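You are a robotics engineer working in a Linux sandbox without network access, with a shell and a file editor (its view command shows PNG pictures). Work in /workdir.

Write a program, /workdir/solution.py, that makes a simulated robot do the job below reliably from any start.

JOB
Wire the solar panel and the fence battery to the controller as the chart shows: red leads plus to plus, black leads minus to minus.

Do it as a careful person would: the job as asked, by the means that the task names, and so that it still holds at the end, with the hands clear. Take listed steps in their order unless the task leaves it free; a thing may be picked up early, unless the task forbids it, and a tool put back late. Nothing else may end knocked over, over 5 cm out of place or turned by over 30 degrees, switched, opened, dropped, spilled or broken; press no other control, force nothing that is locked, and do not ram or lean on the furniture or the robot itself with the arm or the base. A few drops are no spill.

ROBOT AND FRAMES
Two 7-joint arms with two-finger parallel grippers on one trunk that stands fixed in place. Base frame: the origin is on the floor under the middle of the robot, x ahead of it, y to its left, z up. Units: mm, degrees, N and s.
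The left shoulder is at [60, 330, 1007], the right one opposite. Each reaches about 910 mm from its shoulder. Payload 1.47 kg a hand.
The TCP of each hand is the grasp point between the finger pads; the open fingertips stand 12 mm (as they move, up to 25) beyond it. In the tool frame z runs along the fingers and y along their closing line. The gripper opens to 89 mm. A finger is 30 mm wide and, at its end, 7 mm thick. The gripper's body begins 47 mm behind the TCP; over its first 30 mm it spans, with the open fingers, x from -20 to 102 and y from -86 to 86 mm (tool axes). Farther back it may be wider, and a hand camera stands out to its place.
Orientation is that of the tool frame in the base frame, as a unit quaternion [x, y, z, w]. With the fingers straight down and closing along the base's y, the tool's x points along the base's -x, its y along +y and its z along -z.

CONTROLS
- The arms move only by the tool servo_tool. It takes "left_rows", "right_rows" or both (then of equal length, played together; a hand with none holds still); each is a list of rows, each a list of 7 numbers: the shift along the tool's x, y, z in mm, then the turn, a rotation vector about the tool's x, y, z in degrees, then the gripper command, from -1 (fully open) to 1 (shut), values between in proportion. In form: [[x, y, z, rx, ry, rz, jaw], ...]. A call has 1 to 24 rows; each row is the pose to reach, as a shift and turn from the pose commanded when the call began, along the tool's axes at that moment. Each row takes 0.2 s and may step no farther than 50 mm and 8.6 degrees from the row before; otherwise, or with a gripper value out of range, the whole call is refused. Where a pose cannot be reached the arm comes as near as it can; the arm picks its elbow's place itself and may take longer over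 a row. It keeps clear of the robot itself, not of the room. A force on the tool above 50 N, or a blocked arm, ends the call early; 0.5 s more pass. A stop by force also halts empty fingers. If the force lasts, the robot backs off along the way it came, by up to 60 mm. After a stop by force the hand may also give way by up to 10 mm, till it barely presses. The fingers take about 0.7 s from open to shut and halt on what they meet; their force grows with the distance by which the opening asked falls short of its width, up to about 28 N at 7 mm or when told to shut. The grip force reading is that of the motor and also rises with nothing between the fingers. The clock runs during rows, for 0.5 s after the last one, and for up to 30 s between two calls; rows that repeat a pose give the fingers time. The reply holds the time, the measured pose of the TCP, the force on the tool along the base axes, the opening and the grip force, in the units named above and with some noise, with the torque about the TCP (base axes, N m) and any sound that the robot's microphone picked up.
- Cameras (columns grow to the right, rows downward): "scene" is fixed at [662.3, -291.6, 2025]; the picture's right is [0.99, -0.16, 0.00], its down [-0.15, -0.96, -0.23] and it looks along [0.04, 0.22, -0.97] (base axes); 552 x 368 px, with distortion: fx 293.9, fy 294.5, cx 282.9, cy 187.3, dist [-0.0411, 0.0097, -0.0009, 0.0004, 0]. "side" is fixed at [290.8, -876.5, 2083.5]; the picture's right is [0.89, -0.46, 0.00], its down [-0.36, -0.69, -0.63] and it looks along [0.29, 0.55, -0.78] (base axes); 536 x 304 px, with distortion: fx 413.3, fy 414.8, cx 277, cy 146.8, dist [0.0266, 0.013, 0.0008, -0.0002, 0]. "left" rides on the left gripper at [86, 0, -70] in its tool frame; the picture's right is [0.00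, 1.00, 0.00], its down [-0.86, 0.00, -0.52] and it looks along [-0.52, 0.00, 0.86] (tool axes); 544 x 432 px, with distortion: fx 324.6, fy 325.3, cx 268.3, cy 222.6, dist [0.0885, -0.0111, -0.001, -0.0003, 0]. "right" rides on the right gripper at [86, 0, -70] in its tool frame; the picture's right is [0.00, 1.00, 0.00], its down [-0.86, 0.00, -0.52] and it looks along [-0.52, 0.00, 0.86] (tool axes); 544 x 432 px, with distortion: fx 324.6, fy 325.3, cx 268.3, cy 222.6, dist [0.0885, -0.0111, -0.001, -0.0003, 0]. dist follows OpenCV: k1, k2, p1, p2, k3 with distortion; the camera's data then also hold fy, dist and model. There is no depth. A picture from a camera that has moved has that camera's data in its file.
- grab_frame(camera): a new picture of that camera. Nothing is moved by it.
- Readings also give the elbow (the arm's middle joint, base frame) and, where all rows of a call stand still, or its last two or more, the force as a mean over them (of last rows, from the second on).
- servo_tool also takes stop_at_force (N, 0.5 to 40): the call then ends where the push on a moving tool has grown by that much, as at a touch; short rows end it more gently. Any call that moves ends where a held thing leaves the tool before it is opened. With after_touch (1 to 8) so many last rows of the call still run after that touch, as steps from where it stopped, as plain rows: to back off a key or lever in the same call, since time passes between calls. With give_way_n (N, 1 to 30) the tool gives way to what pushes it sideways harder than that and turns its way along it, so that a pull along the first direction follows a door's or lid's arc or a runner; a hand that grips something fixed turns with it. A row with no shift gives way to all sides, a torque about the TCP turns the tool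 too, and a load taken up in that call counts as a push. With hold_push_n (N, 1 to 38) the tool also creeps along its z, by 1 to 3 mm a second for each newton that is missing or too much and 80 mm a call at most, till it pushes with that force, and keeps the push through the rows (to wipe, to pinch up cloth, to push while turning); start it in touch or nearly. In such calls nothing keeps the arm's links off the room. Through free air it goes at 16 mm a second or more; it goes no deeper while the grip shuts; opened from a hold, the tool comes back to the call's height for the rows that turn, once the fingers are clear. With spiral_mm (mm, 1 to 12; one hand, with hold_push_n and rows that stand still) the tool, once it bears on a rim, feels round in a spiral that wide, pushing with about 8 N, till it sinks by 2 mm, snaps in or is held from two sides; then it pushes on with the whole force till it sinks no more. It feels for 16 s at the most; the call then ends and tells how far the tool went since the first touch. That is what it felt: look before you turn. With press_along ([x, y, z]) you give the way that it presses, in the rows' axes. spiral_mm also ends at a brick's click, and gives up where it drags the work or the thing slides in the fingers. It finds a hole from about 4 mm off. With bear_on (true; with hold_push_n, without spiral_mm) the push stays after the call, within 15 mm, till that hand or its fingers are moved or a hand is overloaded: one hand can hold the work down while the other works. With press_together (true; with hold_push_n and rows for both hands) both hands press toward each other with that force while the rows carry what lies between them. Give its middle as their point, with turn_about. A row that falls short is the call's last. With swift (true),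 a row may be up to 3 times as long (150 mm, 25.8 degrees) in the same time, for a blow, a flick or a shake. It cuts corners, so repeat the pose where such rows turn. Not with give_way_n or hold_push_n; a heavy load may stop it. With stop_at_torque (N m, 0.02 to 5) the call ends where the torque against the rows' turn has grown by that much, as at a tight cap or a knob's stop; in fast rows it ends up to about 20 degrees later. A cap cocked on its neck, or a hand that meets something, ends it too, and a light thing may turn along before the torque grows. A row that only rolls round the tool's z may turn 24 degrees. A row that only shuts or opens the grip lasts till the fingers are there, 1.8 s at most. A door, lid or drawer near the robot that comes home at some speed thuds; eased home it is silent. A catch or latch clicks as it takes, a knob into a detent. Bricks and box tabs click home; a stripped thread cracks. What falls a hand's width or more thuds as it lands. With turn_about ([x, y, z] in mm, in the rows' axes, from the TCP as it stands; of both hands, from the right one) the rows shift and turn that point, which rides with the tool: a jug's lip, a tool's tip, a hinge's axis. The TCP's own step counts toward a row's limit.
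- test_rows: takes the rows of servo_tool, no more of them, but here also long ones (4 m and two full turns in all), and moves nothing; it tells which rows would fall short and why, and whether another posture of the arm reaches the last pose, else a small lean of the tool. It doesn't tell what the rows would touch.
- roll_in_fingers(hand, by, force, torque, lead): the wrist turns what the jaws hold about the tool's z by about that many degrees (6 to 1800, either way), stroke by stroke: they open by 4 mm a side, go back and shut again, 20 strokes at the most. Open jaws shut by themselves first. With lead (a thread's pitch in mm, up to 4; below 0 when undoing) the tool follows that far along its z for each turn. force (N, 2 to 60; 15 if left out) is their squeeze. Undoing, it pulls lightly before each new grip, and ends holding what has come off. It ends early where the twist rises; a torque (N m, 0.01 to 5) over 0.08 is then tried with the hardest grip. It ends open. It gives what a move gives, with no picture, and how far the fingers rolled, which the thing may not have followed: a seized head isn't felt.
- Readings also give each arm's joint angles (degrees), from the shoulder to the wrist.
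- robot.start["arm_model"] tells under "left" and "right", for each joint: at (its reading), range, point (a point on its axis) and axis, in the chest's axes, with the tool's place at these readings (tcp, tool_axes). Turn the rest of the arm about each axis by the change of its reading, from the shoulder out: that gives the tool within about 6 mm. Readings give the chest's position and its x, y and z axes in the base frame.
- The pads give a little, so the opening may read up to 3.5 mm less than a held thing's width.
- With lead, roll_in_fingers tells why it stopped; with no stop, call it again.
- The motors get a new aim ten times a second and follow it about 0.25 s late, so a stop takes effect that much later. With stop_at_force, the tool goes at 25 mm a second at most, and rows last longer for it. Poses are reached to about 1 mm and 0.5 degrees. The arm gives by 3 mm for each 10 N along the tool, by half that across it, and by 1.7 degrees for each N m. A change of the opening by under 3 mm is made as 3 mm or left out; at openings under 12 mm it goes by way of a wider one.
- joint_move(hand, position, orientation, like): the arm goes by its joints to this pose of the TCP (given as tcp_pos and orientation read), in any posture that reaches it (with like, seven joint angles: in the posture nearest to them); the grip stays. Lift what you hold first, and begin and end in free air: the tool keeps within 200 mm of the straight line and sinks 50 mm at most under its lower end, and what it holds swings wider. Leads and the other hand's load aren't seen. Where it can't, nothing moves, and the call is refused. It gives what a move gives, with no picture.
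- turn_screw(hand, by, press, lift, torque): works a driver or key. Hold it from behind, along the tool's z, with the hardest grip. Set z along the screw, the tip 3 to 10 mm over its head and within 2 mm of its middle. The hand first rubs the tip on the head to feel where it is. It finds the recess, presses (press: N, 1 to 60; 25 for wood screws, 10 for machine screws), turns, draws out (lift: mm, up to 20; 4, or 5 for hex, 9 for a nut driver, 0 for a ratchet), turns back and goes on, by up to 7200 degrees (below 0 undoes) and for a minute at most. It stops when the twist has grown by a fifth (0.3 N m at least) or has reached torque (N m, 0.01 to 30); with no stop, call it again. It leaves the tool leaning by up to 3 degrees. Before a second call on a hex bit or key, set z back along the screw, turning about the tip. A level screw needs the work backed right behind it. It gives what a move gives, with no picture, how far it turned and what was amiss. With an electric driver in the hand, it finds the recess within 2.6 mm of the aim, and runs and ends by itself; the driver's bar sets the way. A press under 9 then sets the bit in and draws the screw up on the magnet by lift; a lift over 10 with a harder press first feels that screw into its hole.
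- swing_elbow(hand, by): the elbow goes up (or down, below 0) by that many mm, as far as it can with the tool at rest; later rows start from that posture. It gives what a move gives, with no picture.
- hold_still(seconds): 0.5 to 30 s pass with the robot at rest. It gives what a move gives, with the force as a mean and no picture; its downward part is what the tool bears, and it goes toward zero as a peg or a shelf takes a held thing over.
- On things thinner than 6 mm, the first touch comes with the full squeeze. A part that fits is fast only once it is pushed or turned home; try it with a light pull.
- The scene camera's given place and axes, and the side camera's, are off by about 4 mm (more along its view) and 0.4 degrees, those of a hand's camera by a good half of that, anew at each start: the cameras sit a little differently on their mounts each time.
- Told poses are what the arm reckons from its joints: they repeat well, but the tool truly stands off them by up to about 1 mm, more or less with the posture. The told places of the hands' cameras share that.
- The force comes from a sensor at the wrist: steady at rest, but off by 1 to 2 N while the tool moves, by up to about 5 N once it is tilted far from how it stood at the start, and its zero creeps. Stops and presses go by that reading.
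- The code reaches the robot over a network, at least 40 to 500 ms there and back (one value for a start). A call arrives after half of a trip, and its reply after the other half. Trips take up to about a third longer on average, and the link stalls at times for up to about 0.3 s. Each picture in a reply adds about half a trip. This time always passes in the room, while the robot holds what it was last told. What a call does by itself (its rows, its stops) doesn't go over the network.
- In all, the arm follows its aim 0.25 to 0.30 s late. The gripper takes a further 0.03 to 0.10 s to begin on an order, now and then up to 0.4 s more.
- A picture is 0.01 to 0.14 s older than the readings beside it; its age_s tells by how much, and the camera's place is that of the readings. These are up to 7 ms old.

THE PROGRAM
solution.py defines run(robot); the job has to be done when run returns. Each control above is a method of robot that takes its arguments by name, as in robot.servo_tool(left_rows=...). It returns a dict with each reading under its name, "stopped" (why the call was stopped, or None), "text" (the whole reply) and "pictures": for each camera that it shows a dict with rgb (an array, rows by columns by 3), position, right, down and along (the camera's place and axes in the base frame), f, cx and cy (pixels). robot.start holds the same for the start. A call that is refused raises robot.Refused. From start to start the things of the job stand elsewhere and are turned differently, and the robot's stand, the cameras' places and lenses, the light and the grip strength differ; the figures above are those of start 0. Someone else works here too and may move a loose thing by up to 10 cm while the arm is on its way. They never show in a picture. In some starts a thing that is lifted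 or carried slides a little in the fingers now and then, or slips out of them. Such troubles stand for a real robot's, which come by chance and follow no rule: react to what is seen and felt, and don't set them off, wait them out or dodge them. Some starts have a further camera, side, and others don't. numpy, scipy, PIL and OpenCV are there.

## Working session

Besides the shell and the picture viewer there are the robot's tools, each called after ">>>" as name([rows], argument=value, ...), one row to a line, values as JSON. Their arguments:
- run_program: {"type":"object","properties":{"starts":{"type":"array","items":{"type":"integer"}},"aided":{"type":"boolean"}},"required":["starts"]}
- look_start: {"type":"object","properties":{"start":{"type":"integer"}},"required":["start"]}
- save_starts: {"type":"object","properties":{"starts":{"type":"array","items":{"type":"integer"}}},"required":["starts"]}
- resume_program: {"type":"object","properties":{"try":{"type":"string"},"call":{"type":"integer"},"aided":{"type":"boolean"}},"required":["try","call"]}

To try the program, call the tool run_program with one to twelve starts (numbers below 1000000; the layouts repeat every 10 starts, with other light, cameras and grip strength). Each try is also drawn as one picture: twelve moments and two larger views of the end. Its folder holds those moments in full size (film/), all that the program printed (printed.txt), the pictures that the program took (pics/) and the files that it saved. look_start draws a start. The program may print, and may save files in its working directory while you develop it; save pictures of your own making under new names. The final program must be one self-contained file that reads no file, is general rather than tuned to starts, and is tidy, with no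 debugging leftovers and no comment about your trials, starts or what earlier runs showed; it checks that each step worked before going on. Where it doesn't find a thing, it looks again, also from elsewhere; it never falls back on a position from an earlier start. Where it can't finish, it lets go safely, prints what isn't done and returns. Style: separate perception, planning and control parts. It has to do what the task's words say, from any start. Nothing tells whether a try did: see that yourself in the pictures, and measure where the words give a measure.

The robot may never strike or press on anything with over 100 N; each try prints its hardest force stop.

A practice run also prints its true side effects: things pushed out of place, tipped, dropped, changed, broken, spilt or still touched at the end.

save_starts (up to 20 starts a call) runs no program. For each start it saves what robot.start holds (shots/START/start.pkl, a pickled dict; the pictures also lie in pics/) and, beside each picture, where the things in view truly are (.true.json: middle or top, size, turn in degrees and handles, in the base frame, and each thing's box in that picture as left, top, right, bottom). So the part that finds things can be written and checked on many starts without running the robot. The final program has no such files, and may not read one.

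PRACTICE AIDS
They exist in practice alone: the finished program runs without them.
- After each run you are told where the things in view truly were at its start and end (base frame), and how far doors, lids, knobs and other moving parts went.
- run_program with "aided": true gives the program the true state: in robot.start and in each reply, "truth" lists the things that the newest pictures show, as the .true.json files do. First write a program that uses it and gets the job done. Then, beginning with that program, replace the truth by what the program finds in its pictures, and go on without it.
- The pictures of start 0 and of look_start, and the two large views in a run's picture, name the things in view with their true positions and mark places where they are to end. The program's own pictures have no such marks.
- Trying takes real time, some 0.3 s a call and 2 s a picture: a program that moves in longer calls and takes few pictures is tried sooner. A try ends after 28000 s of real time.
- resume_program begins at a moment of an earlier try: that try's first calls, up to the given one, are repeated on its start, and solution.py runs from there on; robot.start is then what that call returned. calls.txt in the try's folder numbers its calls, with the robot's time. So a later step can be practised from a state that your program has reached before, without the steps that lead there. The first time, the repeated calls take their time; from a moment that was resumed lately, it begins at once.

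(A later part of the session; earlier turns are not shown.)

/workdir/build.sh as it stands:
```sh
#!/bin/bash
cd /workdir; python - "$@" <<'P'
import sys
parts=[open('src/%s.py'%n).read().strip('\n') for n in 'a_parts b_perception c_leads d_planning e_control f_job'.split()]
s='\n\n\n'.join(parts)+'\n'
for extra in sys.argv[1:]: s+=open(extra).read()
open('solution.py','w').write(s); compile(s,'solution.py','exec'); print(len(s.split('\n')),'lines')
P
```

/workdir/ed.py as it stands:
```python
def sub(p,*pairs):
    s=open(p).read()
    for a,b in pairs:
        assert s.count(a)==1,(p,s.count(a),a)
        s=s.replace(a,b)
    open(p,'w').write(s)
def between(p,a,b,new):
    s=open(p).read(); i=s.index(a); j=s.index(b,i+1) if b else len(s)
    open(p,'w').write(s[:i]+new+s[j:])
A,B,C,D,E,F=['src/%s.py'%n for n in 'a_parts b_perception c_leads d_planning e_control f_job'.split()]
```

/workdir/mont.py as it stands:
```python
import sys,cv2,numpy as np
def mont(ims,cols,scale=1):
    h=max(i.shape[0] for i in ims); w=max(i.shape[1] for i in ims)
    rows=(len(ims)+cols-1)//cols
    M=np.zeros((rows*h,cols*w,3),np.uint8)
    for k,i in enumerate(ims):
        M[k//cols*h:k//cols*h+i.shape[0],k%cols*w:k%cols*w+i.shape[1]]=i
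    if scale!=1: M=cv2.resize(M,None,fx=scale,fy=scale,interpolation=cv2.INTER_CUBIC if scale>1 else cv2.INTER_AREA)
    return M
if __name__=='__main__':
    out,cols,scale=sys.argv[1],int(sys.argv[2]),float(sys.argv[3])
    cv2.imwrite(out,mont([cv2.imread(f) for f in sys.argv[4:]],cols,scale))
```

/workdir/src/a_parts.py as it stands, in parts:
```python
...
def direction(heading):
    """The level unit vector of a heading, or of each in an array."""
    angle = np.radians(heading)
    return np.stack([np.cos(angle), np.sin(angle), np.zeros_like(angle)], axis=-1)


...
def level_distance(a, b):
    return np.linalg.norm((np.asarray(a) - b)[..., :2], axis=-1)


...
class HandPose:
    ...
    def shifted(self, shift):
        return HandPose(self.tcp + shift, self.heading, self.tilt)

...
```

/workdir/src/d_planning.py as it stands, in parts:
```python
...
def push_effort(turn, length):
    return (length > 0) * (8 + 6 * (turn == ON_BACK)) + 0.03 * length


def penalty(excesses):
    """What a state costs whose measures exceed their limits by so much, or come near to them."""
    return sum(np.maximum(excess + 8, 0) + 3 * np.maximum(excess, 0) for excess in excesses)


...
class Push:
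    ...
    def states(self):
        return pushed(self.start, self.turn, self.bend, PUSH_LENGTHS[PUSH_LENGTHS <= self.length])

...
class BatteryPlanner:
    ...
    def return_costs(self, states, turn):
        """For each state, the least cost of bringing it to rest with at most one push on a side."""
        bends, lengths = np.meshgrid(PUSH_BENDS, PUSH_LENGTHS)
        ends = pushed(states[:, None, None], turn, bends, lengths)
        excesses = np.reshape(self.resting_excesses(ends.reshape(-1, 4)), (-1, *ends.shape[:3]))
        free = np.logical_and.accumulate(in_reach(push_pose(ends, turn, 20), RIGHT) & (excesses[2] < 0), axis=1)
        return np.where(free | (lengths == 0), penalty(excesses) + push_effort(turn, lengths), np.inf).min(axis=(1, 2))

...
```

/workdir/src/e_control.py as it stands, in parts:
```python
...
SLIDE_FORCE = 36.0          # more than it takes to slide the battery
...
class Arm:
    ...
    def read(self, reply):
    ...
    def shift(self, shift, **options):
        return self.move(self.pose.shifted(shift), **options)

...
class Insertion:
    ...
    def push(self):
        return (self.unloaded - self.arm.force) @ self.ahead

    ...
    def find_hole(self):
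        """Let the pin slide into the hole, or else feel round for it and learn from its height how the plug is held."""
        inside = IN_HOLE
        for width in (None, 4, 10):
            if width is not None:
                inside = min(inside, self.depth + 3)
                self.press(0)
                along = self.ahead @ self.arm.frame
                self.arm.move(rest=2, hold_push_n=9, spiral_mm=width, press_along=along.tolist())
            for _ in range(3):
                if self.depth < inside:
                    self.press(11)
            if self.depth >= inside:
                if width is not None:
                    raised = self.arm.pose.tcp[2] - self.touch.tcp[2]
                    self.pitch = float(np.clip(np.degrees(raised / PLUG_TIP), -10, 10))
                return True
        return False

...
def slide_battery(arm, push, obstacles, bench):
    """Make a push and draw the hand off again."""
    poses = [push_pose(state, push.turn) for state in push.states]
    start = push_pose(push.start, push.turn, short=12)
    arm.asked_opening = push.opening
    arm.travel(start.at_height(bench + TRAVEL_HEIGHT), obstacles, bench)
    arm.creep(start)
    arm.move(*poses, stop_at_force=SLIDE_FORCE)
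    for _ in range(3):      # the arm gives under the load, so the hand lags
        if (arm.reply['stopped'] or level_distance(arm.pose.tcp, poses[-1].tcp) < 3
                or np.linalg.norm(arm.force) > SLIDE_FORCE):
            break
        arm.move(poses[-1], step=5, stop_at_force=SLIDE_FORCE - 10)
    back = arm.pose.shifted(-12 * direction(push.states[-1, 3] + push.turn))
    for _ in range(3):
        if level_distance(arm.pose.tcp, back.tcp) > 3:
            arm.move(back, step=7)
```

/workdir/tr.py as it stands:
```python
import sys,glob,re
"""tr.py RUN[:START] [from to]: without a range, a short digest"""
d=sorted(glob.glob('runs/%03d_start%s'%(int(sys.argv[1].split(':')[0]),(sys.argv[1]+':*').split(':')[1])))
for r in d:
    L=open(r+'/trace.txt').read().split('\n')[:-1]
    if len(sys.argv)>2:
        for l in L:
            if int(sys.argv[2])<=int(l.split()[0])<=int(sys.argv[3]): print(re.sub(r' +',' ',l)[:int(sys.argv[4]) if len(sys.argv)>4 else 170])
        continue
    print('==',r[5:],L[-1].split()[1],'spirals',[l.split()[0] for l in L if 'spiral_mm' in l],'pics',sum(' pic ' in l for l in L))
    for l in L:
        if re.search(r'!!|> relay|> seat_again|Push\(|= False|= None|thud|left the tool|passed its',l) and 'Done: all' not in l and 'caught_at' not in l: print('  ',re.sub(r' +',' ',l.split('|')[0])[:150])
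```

```bash
cd /workdir && python - <<'E'
exec(open('ed.py').read())
between(E,"    for _ in range(3):      # the arm gives","    for _ in range(3):\n        if level_distance(arm.pose.tcp, back",'''    ahead = direction(push.states[-1, 3] + push.turn)
    for _ in range(6):      # the arm gives under the load, so the hand lags
        lag = (poses[-1].tcp - arm.pose.tcp) @ ahead
        if lag < 3 or 'force' in (arm.reply['stopped'] or '') or np.linalg.norm(arm.force) > SLIDE_FORCE:
            break
        arm.shift(min(0.6 * lag, 6) * ahead, step=3, stop_at_force=SLIDE_FORCE - 10)
    back = arm.pose.shifted(-12 * ahead)
''')
sub(D,("penalty(excesses) + push_effort(turn, lengths), np.inf)","costs, np.inf)"),
("        return np.where(free | (lengths == 0)","        costs = 2 * penalty(excesses) + push_effort(turn, lengths)\n        return np.where(free | (lengths == 0)"))
E
./build.sh; cat tpush.py | head -40
```

```text
1769 lines
import time,sys
exec(open('layouts.py').read().split("if __name__")[0])
for f in 'b_perception c_leads d_planning'.split(): exec(open('src/%s.py'%f).read())
from mont import mont
C=Device('controller',np.array([700,40,778.]),0);P=Device('panel',np.array([700,243,778.]),0); fixed=np.vstack([C.boxes,P.boxes])
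plugs=np.vstack([C.socket(c,RIGHT).seated_plug.boxes for c in ('red','black')])
B=[(653,-105,22),(749,-187,-11),(624,-88,20),(705,-190,-31),(618,-66,36),(647,-150,-26),(774,-178,-1),(775,-166,0),(699,-171,-27),(771,-162,0),(610,-40,-30),(620,-250,30),(840,-200,-10),(760,-290,-35),(600,-100,-38),(630,-130,0),(620,-60,5),(700,-260,25),(610,-200,-10),(680,-130,35)]
ims=[]
f=lambda ps:[(int(p.turn),float(p.bend),int(p.length)) for p in ps]
for k,(x,y,h) in enumerate(B):
    b=Device('battery',np.array([x,y,778.])-47.5*direction(h),h); home=battery_state(b); t0=time.time()
    pl=BatteryPlanner(home,C,fixed,535); ps=pl.pushes_aside(b); W=ps[-1].states[-1] if ps else home
    rs=BatteryPlanner(home,C,np.vstack([fixed,plugs]),535).pushes_back(battery_at(W)); R=rs[-1].states[-1] if rs else W
    print(k,f(ps),W[[0,1,3]].round(),'wf',np.ravel(pl.wiring_excesses(W[None])).round(),'|',f(rs),R[[0,1,3]].round(),'d %.0f t %.0f crowd %.0f cord %.0f/%.0f'%(level_distance(R,home),R[3]-h,pl.crowding(R[None])[0],pl.cord_needed(W[None])[0],pl.cord_needed(R[None])[0]),'%.1fs'%(time.time()-t0))
    c=Canvas(0.8); c.boxes(np.vstack([fixed,plugs]),(0,120,0)); c.boxes(b.boxes,(0,150,200),2)
    c.boxes(battery_boxes([W]),(255,0,0)); c.boxes(battery_boxes([R]),(255,0,255))
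    for p in ps+rs: c.line([push_pose(q,p.turn).tcp for q in p.states],(0,0,255),2)
    im=c.im[90:420,440:850].copy(); cv2.putText(im,str(k),(5,20),0,0.6,(0,0,0)); ims.append(im)
cv2.imwrite('view/a.png',mont(ims,5,0.75))
```

```bash
cd /workdir && python tpush.py | cut -c1-200; ./build.sh dev.py
```

```text
0 [(270, 0.0, 100)] [ 692. -197.   22.] wf [-13. -36. -39. -18.] | [(90, 0.3, 70)] [ 654. -138.   43.] d 34 t 21 crowd -5 cord 256/255 2.9s
1 [] [ 750. -187.  -11.] wf [ -27. -106. -110.  -41.] | [] [ 750. -187.  -11.] d 0 t 0 crowd -53 cord 185/185 0.0s
2 [(270, 0.0, 120)] [ 666. -200.   20.] wf [-11. -13. -31. -20.] | [(90, 0.15, 100)] [ 620. -112.   35.] d 25 t 15 crowd -12 cord 264/271 3.7s
3 [] [ 706. -191.  -31.] wf [ -18.  -43. -137.  -21.] | [] [ 706. -191.  -31.] d 0 t 0 crowd -50 cord 158/158 0.0s
4 [(270, -0.15, 170)] [ 686. -220.   10.] wf [-35. -42. -32. -30.] | [(90, 0.3, 140)] [ 614. -103.   52.] d 39 t 16 crowd -13 cord 263/303 2.1s
5 [(0, -0.3, 40)] [ 682. -172.  -38.] wf [  -0.  -15. -157.  -14.] | [] [ 682. -172.  -38.] d 40 t -12 crowd -31 cord 138/138 3.4s
6 [] [ 775. -178.   -1.] wf [ -42. -143.  -99.  -41.] | [] [ 775. -178.   -1.] d 0 t 0 crowd -51 cord 196/196 0.0s
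7 [] [ 776. -166.    0.] wf [ -42. -146. -109.  -40.] | [] [ 776. -166.    0.] d 0 t 0 crowd -39 cord 186/186 0.0s
8 [] [ 700. -172.  -27.] wf [  -3.  -40. -146.  -25.] | [] [ 700. -172.  -27.] d 0 t 0 crowd -31 cord 149/149 0.0s
9 [] [ 772. -162.    0.] wf [ -38. -142. -114.  -40.] | [] [ 772. -162.    0.] d 0 t 0 crowd -35 cord 181/181 0.0s
10 [] [611. -41. -30.] wf [103.  51.   4. -22.] | [] [611. -41. -30.] d 0 t 0 crowd 47 cord 299/299 0.6s
11 [(0, -0.45, 40)] [ 658. -235.   12.] wf [-49. -13.  -7. -28.] | [] [ 658. -235.   12.] d 40 t -18 crowd -100 cord 288/288 6.0s
12 [] [ 841. -200.  -10.] wf [-108. -198.  -73.  -42.] | [] [ 841. -200.  -10.] d 0 t 0 crowd -66 cord 222/222 0.0s
13 [] [ 761. -291.  -35.] wf [-99. -96. -50. -17.] | [] [ 761. -291.  -35.] d 0 t 0 crowd -150 cord 245/245 0.0s
14 [(0, -0.45, 60), (0, 0.3, 70)] [ 679. -204.  -44.] wf [ -14.   -9. -138.   -8.] | [(180, 0.0, 100)] [ 607. -135.  -44.] d 34 t -6 crowd -8 cord 157/166 0.9s
15 [(270, 0.0, 60)] [ 632. -190.    0.] wf [-12.  -0. -51. -40.] | [(90, -0.45, 30)] [ 635. -160.  -14.] d 30 t -14 crowd -28 cord 244/199 3.2s
16 [(270, 0.15, 120), (270, 0.0, 40)] [ 666. -213.   23.] wf [-22.  -9. -15. -17.] | [(90, 0.0, 180)] [596. -47.  23.] d 29 t 18 crowd -3 cord 280/324 2.9s
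17 [(0, -0.45, 30)] [ 730. -250.   12.] wf [-67. -85.  -7. -28.] | [] [ 730. -250.   12.] d 30 t -14 crowd -115 cord 288/288 6.8s
18 [(0, 0.3, 30)] [ 641. -203.   -1.] wf [-25.  -9. -47. -41.] | [] [ 641. -203.   -1.] d 30 t 9 crowd -76 cord 248/248 6.0s
19 [(270, -0.45, 20), (270, 0.3, 30)] [ 707. -172.   35.] wf [  1. -41. -47.  -5.] | [] [ 707. -172.   35.] d 50 t 0 crowd -31 cord 248/248 4.0s
1842 lines
```

>>> run_program(starts=[142,144,140,145,143,148,152,154], aided=true)

```text
start 142: the program ran to its end; ended at 939 s after 443 calls; force stops 0; side effects: none; picture: runs/036_start142/film.png
truly, at the start (base frame, mm): red lead middle [598.0, 600.0, 743.0]; red plug middle [708.0, 582.0, 747.0], turned -113.0 degrees; red plug middle [687.0, 532.0, 747.0], turned -113.0 degrees; black lead middle [576.0, 284.0, 743.0]; black plug middle [648.0, 369.0, 747.0], turned -54.0 degrees; black plug middle [679.0, 325.0, 747.0], turned -54.0 degrees; red lead middle [788.0, -142.0, 743.0]; red plug middle [890.0, -188.0, 747.0], turned -128.0 degrees; red plug middle [855.0, -229.0, 747.0], turned -128.0 degrees; black lead middle [694.0, -511.0, 743.0]; black plug middle [764.0, -425.0, 747.0], turned -53.0 degrees; black plug middle [797.0, -468.0, 747.0], turned -53.0 degrees; fence battery middle [624.0, -88.0, 793.0], turned -70.0 degrees
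truly, at the end (base frame, mm): red lead middle [583.0, 190.0, 761.0]; red plug middle [686.0, 265.0, 778.0], turned -90.0 degrees; red plug middle [686.0, 115.0, 778.0], turned -90.0 degrees; black lead middle [584.0, 145.0, 759.0]; black plug middle [686.0, 220.0, 778.0], turned -90.0 degrees; black plug middle [687.0, 70.0, 778.0], turned -90.0 degrees; red lead middle [539.0, -59.0, 756.0]; red plug middle [687.0, 10.0, 778.0], turned -89.0 degrees; red plug middle [561.0, -134.0, 778.0], turned -57.0 degrees; black lead middle [551.0, -93.0, 784.0]; black plug middle [587.0, -171.0, 778.0], turned -57.0 degrees; black plug middle [687.0, -34.0, 778.0], turned -91.0 degrees
Done: all eight plugs are seated.
TRUTH r[686, 265, 778]/0~91 r[686, 115, 778]/0 b[686, 220, 778]/0 b[687, 70, 778]/0~91 r[687, 10, 778]/1~91 r[561, -134, 778]/33 b[587, -171, 778]/33 b[687, -34, 778]/-1 BAT[624, -120, 793]/34
time 939.1 calls 443

start 144: the program ran to its end; ended at 862 s after 387 calls; force stops 0; side effects: none; picture: runs/036_start144/film.png
truly, at the start (base frame, mm): red lead middle [716.0, 513.0, 743.0]; red plug middle [821.0, 549.0, 747.0], turned -85.0 degrees; red plug middle [825.0, 495.0, 747.0], turned -85.0 degrees; black lead middle [545.0, 313.0, 743.0]; black plug middle [643.0, 365.0, 747.0], turned -76.0 degrees; black plug middle [656.0, 312.0, 747.0], turned -76.0 degrees; red lead middle [605.0, -337.0, 743.0]; red plug middle [708.0, -294.0, 747.0], turned -81.0 degrees; red plug middle [716.0, -347.0, 747.0], turned -81.0 degrees; black lead middle [567.0, -494.0, 743.0]; black plug middle [648.0, -418.0, 747.0], turned -61.0 degrees; black plug middle [674.0, -466.0, 747.0], turned -61.0 degrees; fence battery middle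 [618.0, -66.0, 793.0], turned -54.0 degrees
truly, at the end (base frame, mm): red lead middle [584.0, 191.0, 761.0]; red plug middle [686.0, 266.0, 778.0], turned -90.0 degrees; red plug middle [686.0, 115.0, 778.0], turned -90.0 degrees; black lead middle [585.0, 145.0, 759.0]; black plug middle [687.0, 221.0, 778.0], turned -90.0 degrees; black plug middle [687.0, 70.0, 778.0], turned -90.0 degrees; red lead middle [542.0, -66.0, 757.0]; red plug middle [686.0, 10.0, 778.0], turned -90.0 degrees; red plug middle [561.0, -139.0, 778.0], turned -40.0 degrees; black lead middle [558.0, -90.0, 774.0]; black plug middle [596.0, -167.0, 778.0], turned -41.0 degrees; black plug middle [687.0, -34.0, 778.0], turned -91.0 degrees
Done: all eight plugs are seated.
TRUTH r[686, 266, 778]/0 r[686, 115, 778]/0 b[687, 221, 778]/0~91 b[687, 70, 778]/0 r[686, 10, 778]/0 r[561, -139, 778]/50~91 b[596, -167, 778]/49 b[687, -34, 778]/-1 BAT[617, -107, 793]/50
time 861.4 calls 387

start 140: the program ran to its end; ended at 929 s after 433 calls; force stops 0; side effects: none; picture: runs/036_start140/film.png
truly, at the start (base frame, mm): red lead middle [551.0, 420.0, 743.0]; red plug middle [646.0, 479.0, 747.0], turned -73.0 degrees; red plug middle [662.0, 427.0, 747.0], turned -73.0 degrees; black lead middle [586.0, 305.0, 743.0]; black plug middle [670.0, 377.0, 747.0], turned -63.0 degrees; black plug middle [695.0, 329.0, 747.0], turned -63.0 degrees; red lead middle [568.0, -335.0, 743.0]; red plug middle [676.0, -307.0, 747.0], turned -89.0 degrees; red plug middle [677.0, -361.0, 747.0], turned -89.0 degrees; black lead middle [718.0, -381.0, 743.0]; black plug middle [784.0, -286.0, 747.0], turned -69.0 degrees; black plug middle [803.0, -336.0, 747.0],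 turned -69.0 degrees
truly, at the end (base frame, mm): red lead middle [583.0, 192.0, 765.0]; red plug middle [686.0, 265.0, 778.0], turned -90.0 degrees; red plug middle [686.0, 114.0, 778.0], turned -90.0 degrees; black lead middle [592.0, 148.0, 771.0]; black plug middle [686.0, 70.0, 778.0], turned -90.0 degrees; black plug middle [687.0, 220.0, 778.0], turned -74.0 degrees; red lead middle [569.0, -82.0, 762.0]; red plug middle [587.0, -167.0, 778.0], turned -52.0 degrees; red plug middle [687.0, 10.0, 778.0], turned -88.0 degrees; black lead middle [578.0, -132.0, 780.0]; black plug middle [686.0, -35.0, 778.0], turned -89.0 degrees; black plug middle [616.0, -201.0, 778.0], turned -52.0 degrees; fence battery middle [649.0, -146.0, 793.0], turned -51.0 degrees
Done: all eight plugs are seated.
TRUTH r[686, 265, 778]/0 r[686, 114, 778]/0 b[686, 70, 778]/0 b[687, 220, 778]/16~91 r[587, -167, 778]/38 r[687, 10, 778]/2 b[616, -201, 778]/38 BAT[649, -146, 793]/39
time 928.4 calls 433

start 145: the program ran to its end; ended at 712 s after 366 calls; force stops 0; side effects: none; picture: runs/036_start145/film.png
truly, at the start (base frame, mm): red lead middle [758.0, 412.0, 743.0]; red plug middle [842.0, 485.0, 747.0], turned -63.0 degrees; red plug middle [867.0, 437.0, 747.0], turned -63.0 degrees; black lead middle [578.0, 452.0, 743.0]; black plug middle [689.0, 451.0, 747.0], turned -104.0 degrees; black plug middle [675.0, 399.0, 747.0], turned -104.0 degrees; red lead middle [559.0, -270.0, 743.0]; red plug middle [669.0, -285.0, 747.0], turned -111.0 degrees; red plug middle [649.0, -335.0, 747.0], turned -111.0 degrees; black lead middle [662.0, -422.0, 743.0]; black plug middle [772.0, -434.0, 747.0], turned -110.0 degrees; black plug middle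 [753.0, -485.0, 747.0], turned -110.0 degrees; fence battery middle [647.0, -150.0, 793.0], turned -116.0 degrees
truly, at the end (base frame, mm): red lead middle [584.0, 190.0, 760.0]; red plug middle [687.0, 265.0, 778.0], turned -90.0 degrees; red plug middle [686.0, 114.0, 778.0], turned -90.0 degrees; black lead middle [585.0, 145.0, 759.0]; black plug middle [686.0, 220.0, 778.0], turned -90.0 degrees; black plug middle [687.0, 70.0, 778.0], turned -90.0 degrees; red lead middle [583.0, -27.0, 760.0]; red plug middle [687.0, 10.0, 778.0], turned -90.0 degrees; black lead middle [574.0, -60.0, 765.0]; fence battery middle [683.0, -170.0, 793.0], turned -126.0 degrees
Done: all eight plugs are seated.
TRUTH r[687, 265, 778]/0~91 r[686, 114, 778]/0~91 b[686, 220, 778]/0 b[687, 70, 778]/0 r[647, -116, 778]/-37~91 r[687, 10, 778]/0 b[621, -153, 778]/-36 b[687, -35, 778]/0~91 BAT[683, -170, 793]/-36
time 712.2 calls 366

start 143: the program ran to its end; ended at 722 s after 375 calls; force stops 0; side effects: none; picture: runs/036_start143/film.png
truly, at the start (base frame, mm): red lead middle [604.0, 569.0, 743.0]; red plug middle [715.0, 558.0, 747.0], turned -110.0 degrees; red plug middle [697.0, 507.0, 747.0], turned -110.0 degrees; black lead middle [534.0, 331.0, 743.0]; black plug middle [641.0, 361.0, 747.0], turned -88.0 degrees; black plug middle [643.0, 307.0, 747.0], turned -88.0 degrees; red lead middle [757.0, -293.0, 743.0]; red plug middle [853.0, -237.0, 747.0], turned -74.0 degrees; red plug middle [868.0, -289.0, 747.0], turned -73.0 degrees; black lead middle [563.0, -403.0, 743.0]; black plug middle [673.0, -395.0, 747.0], turned -100.0 degrees; black plug middle [664.0, -448.0, 747.0], turned -100.0 degrees
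truly, at the end (base frame, mm): red lead middle [584.0, 190.0, 761.0]; red plug middle [686.0, 265.0, 778.0], turned -90.0 degrees; red plug middle [687.0, 115.0, 778.0], turned -90.0 degrees; black lead middle [584.0, 145.0, 759.0]; black plug middle [686.0, 220.0, 778.0], turned -90.0 degrees; black plug middle [687.0, 70.0, 778.0], turned -90.0 degrees; red lead middle [576.0, -41.0, 759.0]; red plug middle [687.0, 11.0, 778.0], turned -90.0 degrees; red plug middle [665.0, -139.0, 778.0], turned -123.0 degrees; black lead middle [583.0, -82.0, 763.0]; black plug middle [641.0, -177.0, 778.0], turned -123.0 degrees; black plug middle [686.0, -35.0, 778.0], turned -90.0 degrees; fence battery middle [704.0, -190.0, 793.0], turned -122.0 degrees
Done: all eight plugs are seated.
TRUTH r[686, 265, 778]/0 r[687, 115, 778]/0 b[686, 220, 778]/0 b[687, 70, 778]/0 r[687, 11, 778]/0~91 r[665, -139, 778]/-33~91 b[641, -177, 778]/-33~91 b[686, -35, 778]/0 BAT[704, -190, 793]/-32
time 722.1 calls 375

start 148: the program ran to its end; ended at 763 s after 331 calls; force stops 0; side effects: none; picture: runs/036_start148/film.png
truly, at the start (base frame, mm): red lead middle [651.0, 501.0, 743.0]; red plug middle [745.0, 562.0, 747.0], turned -71.0 degrees; red plug middle [762.0, 510.0, 747.0], turned -71.0 degrees; black lead middle [625.0, 432.0, 769.0]; black plug middle [728.0, 388.0, 749.0], turned 158.0 degrees; black plug middle [688.0, 356.0, 747.0], turned -165.0 degrees; red lead middle [660.0, -294.0, 743.0]; red plug middle [772.0, -291.0, 747.0], turned -102.0 degrees; red plug middle [760.0, -343.0, 747.0], turned -102.0 degrees; black lead middle [603.0, -421.0, 743.0]; black plug middle [714.0, -424.0, 747.0], turned -106.0 degrees; black plug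 middle [700.0, -476.0, 747.0], turned -106.0 degrees; fence battery middle [699.0, -171.0, 793.0], turned -117.0 degrees
truly, at the end (base frame, mm): red lead middle [583.0, 189.0, 764.0]; red plug middle [686.0, 265.0, 778.0], turned -90.0 degrees; red plug middle [687.0, 114.0, 778.0], turned -90.0 degrees; black lead middle [585.0, 149.0, 761.0]; black plug middle [686.0, 220.0, 778.0], turned -90.0 degrees; black plug middle [687.0, 70.0, 778.0], turned 22.0 degrees; red lead middle [586.0, -37.0, 761.0]; red plug middle [656.0, -124.0, 778.0], turned -117.0 degrees; red plug middle [687.0, 10.0, 778.0], turned -90.0 degrees; black lead middle [579.0, -75.0, 763.0]; black plug middle [636.0, -164.0, 778.0], turned -117.0 degrees; black plug middle [687.0, -35.0, 778.0], turned -90.0 degrees
Done: all eight plugs are seated.
TRUTH r[686, 265, 778]/0 r[687, 114, 778]/0 b[686, 220, 778]/0 b[687, 70, 778]/112 r[656, -124, 778]/-27 r[687, 10, 778]/0 b[636, -164, 778]/-27 b[687, -35, 778]/0 BAT[700, -172, 793]/-27
time 762.5 calls 331

start 152: the program ran to its end; ended at 887 s after 409 calls; force stops 0; side effects: none; picture: runs/036_start152/film.png
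truly, at the start (base frame, mm): red lead middle [598.0, 600.0, 743.0]; red plug middle [708.0, 582.0, 747.0], turned -113.0 degrees; red plug middle [687.0, 532.0, 747.0], turned -113.0 degrees; black lead middle [576.0, 284.0, 743.0]; black plug middle [648.0, 369.0, 747.0], turned -54.0 degrees; black plug middle [679.0, 325.0, 747.0], turned -54.0 degrees; red lead middle [788.0, -142.0, 743.0]; red plug middle [890.0, -188.0, 747.0], turned -128.0 degrees; red plug middle [855.0, -229.0, 747.0], turned -128.0 degrees; black lead middle [694.0, -511.0, 743.0]; black plug middle [764.0, -425.0, 747.0], turned -53.0 degrees; black plug middle [797.0, -468.0, 747.0], turned -53.0 degrees; fence battery middle [624.0, -88.0, 793.0], turned -70.0 degrees
truly, at the end (base frame, mm): red lead middle [584.0, 190.0, 761.0]; red plug middle [686.0, 266.0, 778.0], turned -90.0 degrees; red plug middle [687.0, 115.0, 778.0], turned -90.0 degrees; black lead middle [585.0, 145.0, 759.0]; black plug middle [686.0, 220.0, 778.0], turned -90.0 degrees; black plug middle [686.0, 70.0, 778.0], turned -90.0 degrees; red lead middle [535.0, -57.0, 757.0]; red plug middle [686.0, 10.0, 778.0], turned -90.0 degrees; red plug middle [554.0, -123.0, 778.0], turned -58.0 degrees; black lead middle [548.0, -78.0, 780.0]; black plug middle [578.0, -161.0, 778.0], turned -58.0 degrees; black plug middle [687.0, -34.0, 778.0], turned -92.0 degrees
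Done: all eight plugs are seated.
TRUTH r[686, 266, 778]/0~91 r[687, 115, 778]/0 b[686, 220, 778]/0~91 b[686, 70, 778]/0 r[686, 10, 778]/0 r[554, -123, 778]/32 b[578, -161, 778]/32 b[687, -34, 778]/-2 BAT[618, -109, 793]/33
time 887.4 calls 409

start 154: the program ran to its end; ended at 897 s after 427 calls; force stops 0; side effects: none; picture: runs/036_start154/film.png
truly, at the start (base frame, mm): red lead middle [716.0, 513.0, 743.0]; red plug middle [821.0, 549.0, 747.0], turned -85.0 degrees; red plug middle [825.0, 495.0, 747.0], turned -85.0 degrees; black lead middle [545.0, 313.0, 743.0]; black plug middle [643.0, 365.0, 747.0], turned -76.0 degrees; black plug middle [656.0, 312.0, 747.0], turned -76.0 degrees; red lead middle [605.0, -337.0, 743.0]; red plug middle [708.0, -294.0, 747.0], turned -81.0 degrees; red plug middle [716.0, -347.0, 747.0], turned -81.0 degrees; black lead middle [567.0, -494.0, 743.0]; black plug middle [648.0, -418.0, 747.0], turned -61.0 degrees; black plug middle [674.0, -466.0, 747.0], turned -61.0 degrees; fence battery middle [618.0, -66.0, 793.0], turned -54.0 degrees
truly, at the end (base frame, mm): red lead middle [583.0, 190.0, 761.0]; red plug middle [686.0, 266.0, 778.0], turned -90.0 degrees; red plug middle [687.0, 115.0, 778.0], turned -90.0 degrees; black lead middle [584.0, 145.0, 759.0]; black plug middle [686.0, 220.0, 778.0], turned -90.0 degrees; black plug middle [687.0, 70.0, 778.0], turned -90.0 degrees; red lead middle [556.0, -61.0, 766.0]; red plug middle [558.0, -132.0, 778.0], turned -41.0 degrees; red plug middle [687.0, 10.0, 778.0], turned -89.0 degrees; black lead middle [559.0, -82.0, 771.0]; black plug middle [592.0, -161.0, 778.0], turned -41.0 degrees; black plug middle [687.0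, -34.0, 778.0], turned -91.0 degrees
Done: all eight plugs are seated.
TRUTH r[686, 266, 778]/0 r[687, 115, 778]/0~91 b[686, 220, 778]/0 b[687, 70, 778]/0 r[558, -132, 778]/49 r[687, 10, 778]/1 b[592, -161, 778]/49 b[687, -34, 778]/-1 BAT[615, -100, 793]/50
time 897.1 calls 427
```

```bash
cd /workdir && ls && wc -l src/*.py && cat build.sh && python tr.py 036 | head -120
```

```text
build.sh
ctl.py
dev.py
ed.py
exp6.py
ins.py
kin.py
kit.py
layouts.py
lm.py
mont.py
old
pics
rm.py
runs
shots
solution.py
src
start0
t10.py
t11.py
t12.py
t13.py
t14.py
t2.py
t3.py
t4.py
t5.py
t6.py
t7.py
t8.py
t9.py
tdev.py
tk.py
tk2.py
tk3.py
tplug.py
tpush.py
tr.py
view
x1.py
x2.py
x3.py
x4.py
x5.py
x6.py
x7.py
  217 src/a_parts.py
  223 src/b_perception.py
  217 src/c_leads.py
  459 src/d_planning.py
  226 src/e_control.py
  421 src/f_job.py
 1763 total
#!/bin/bash
cd /workdir; python - "$@" <<'P'
import sys
parts=[open('src/%s.py'%n).read().strip('\n') for n in 'a_parts b_perception c_leads d_planning e_control f_job'.split()]
s='\n\n\n'.join(parts)+'\n'
for extra in sys.argv[1:]: s+=open(extra).read()
open('solution.py','w').write(s); compile(s,'solution.py','exec'); print(len(s.split('\n')),'lines')
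P
== 036_start140 928s spirals [] pics 53
    17 29s pushes_aside = [Push(90 -0.45 20), Push(270 0.00 110)] 
    45 77s pushes_aside = [Push(270 0.00 130)] 
    192 402s > seat_again the battery's minus socket
    262 577s pushes_back = [Push(90 0.30 80)] 
== 036_start142 939s spirals [] pics 55
    17 30s pushes_aside = [Push(270 0.00 120)] 
    23 42s > relay red L(P([ 855.4 -231.4 749. ] -38 s1.15) P([ 890.2 -191.6 749. ] -38 s1.14) s2.04)
    38 96s pushes_aside = [Push(270 0.00 120)] 
    124 269s > seat_again the controller's battery plus socket
    271 612s pushes_back = [Push(90 0.15 90)] 
    283 635s . [ 675.5 -196.6 828.3] f [-0.1 -0.3 0.3] w 49.6 stopped in row 2 (right hand): the held thing left the tool;
== 036_start143 722s spirals [] pics 43
    25 40s > relay red L(P([ 869. -287.7 748.1] 16 s1.12) P([ 853.4 -236.1 748.1] 16 s1.11) s1.99)
== 036_start144 861s spirals [] pics 48
    19 35s pushes_aside = [Push(270 -0.15 170)] 
    25 46s > relay red L(P([ 708.2 -294.6 749.2] 10 s1.10) P([ 717.2 -347.4 749.2] 8 s1.08) s2.01)
    45 111s pushes_aside = [Push(270 -0.15 170)] 
    215 495s pushes_back = [Push(90 0.30 140)] 
== 036_start145 712s spirals [] pics 43
    20 34s pushes_aside = [Push(0 -0.30 40)] 
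    34 64s . [ 628.4 -129.2 789.9] f [-1.2 0.4 0. ] w 81.1 stopped in row 2 (right hand): the held thing left the tool;
== 036_start148 762s spirals [] pics 42
== 036_start152 887s spirals [] pics 51
    17 32s pushes_aside = [Push(270 0.00 120)] 
    22 43s > relay red L(P([ 853.1 -230.3 748. ] -37 s1.20) P([ 887.5 -190.1 748. ] -38 s1.18) s2.05)
    37 98s pushes_aside = [Push(270 0.00 120)] 
    40 106s > relay red L(P([ 725.9 -307.1 748. ] -10 s0.98) P([ 621.5 -409.3 748. ] -34 s0.93) s1.78)
    56 162s pushes_aside = [Push(270 -0.15 120)] 
    230 535s pushes_back = [Push(90 0.30 100)] 
== 036_start154 897s spirals ['165'] pics 54
    19 35s pushes_aside = [Push(270 -0.15 170)] 
    25 45s > relay red L(P([ 709.9 -292.3 750.4] 8 s1.15) P([ 717.9 -345.3 750.4] 8 s1.15) s2.07)
    45 106s pushes_aside = [Push(270 -0.15 170)] 
    51 116s > relay red L(P([ 662.1 -313.7 750.4] 62 s1.19) P([ 711.5 -380.3 750.4] 0 s1.10) s2.05)
    70 175s pushes_aside = [Push(270 -0.15 170)] 
    252 563s pushes_back = [Push(90 0.30 140)] 
```

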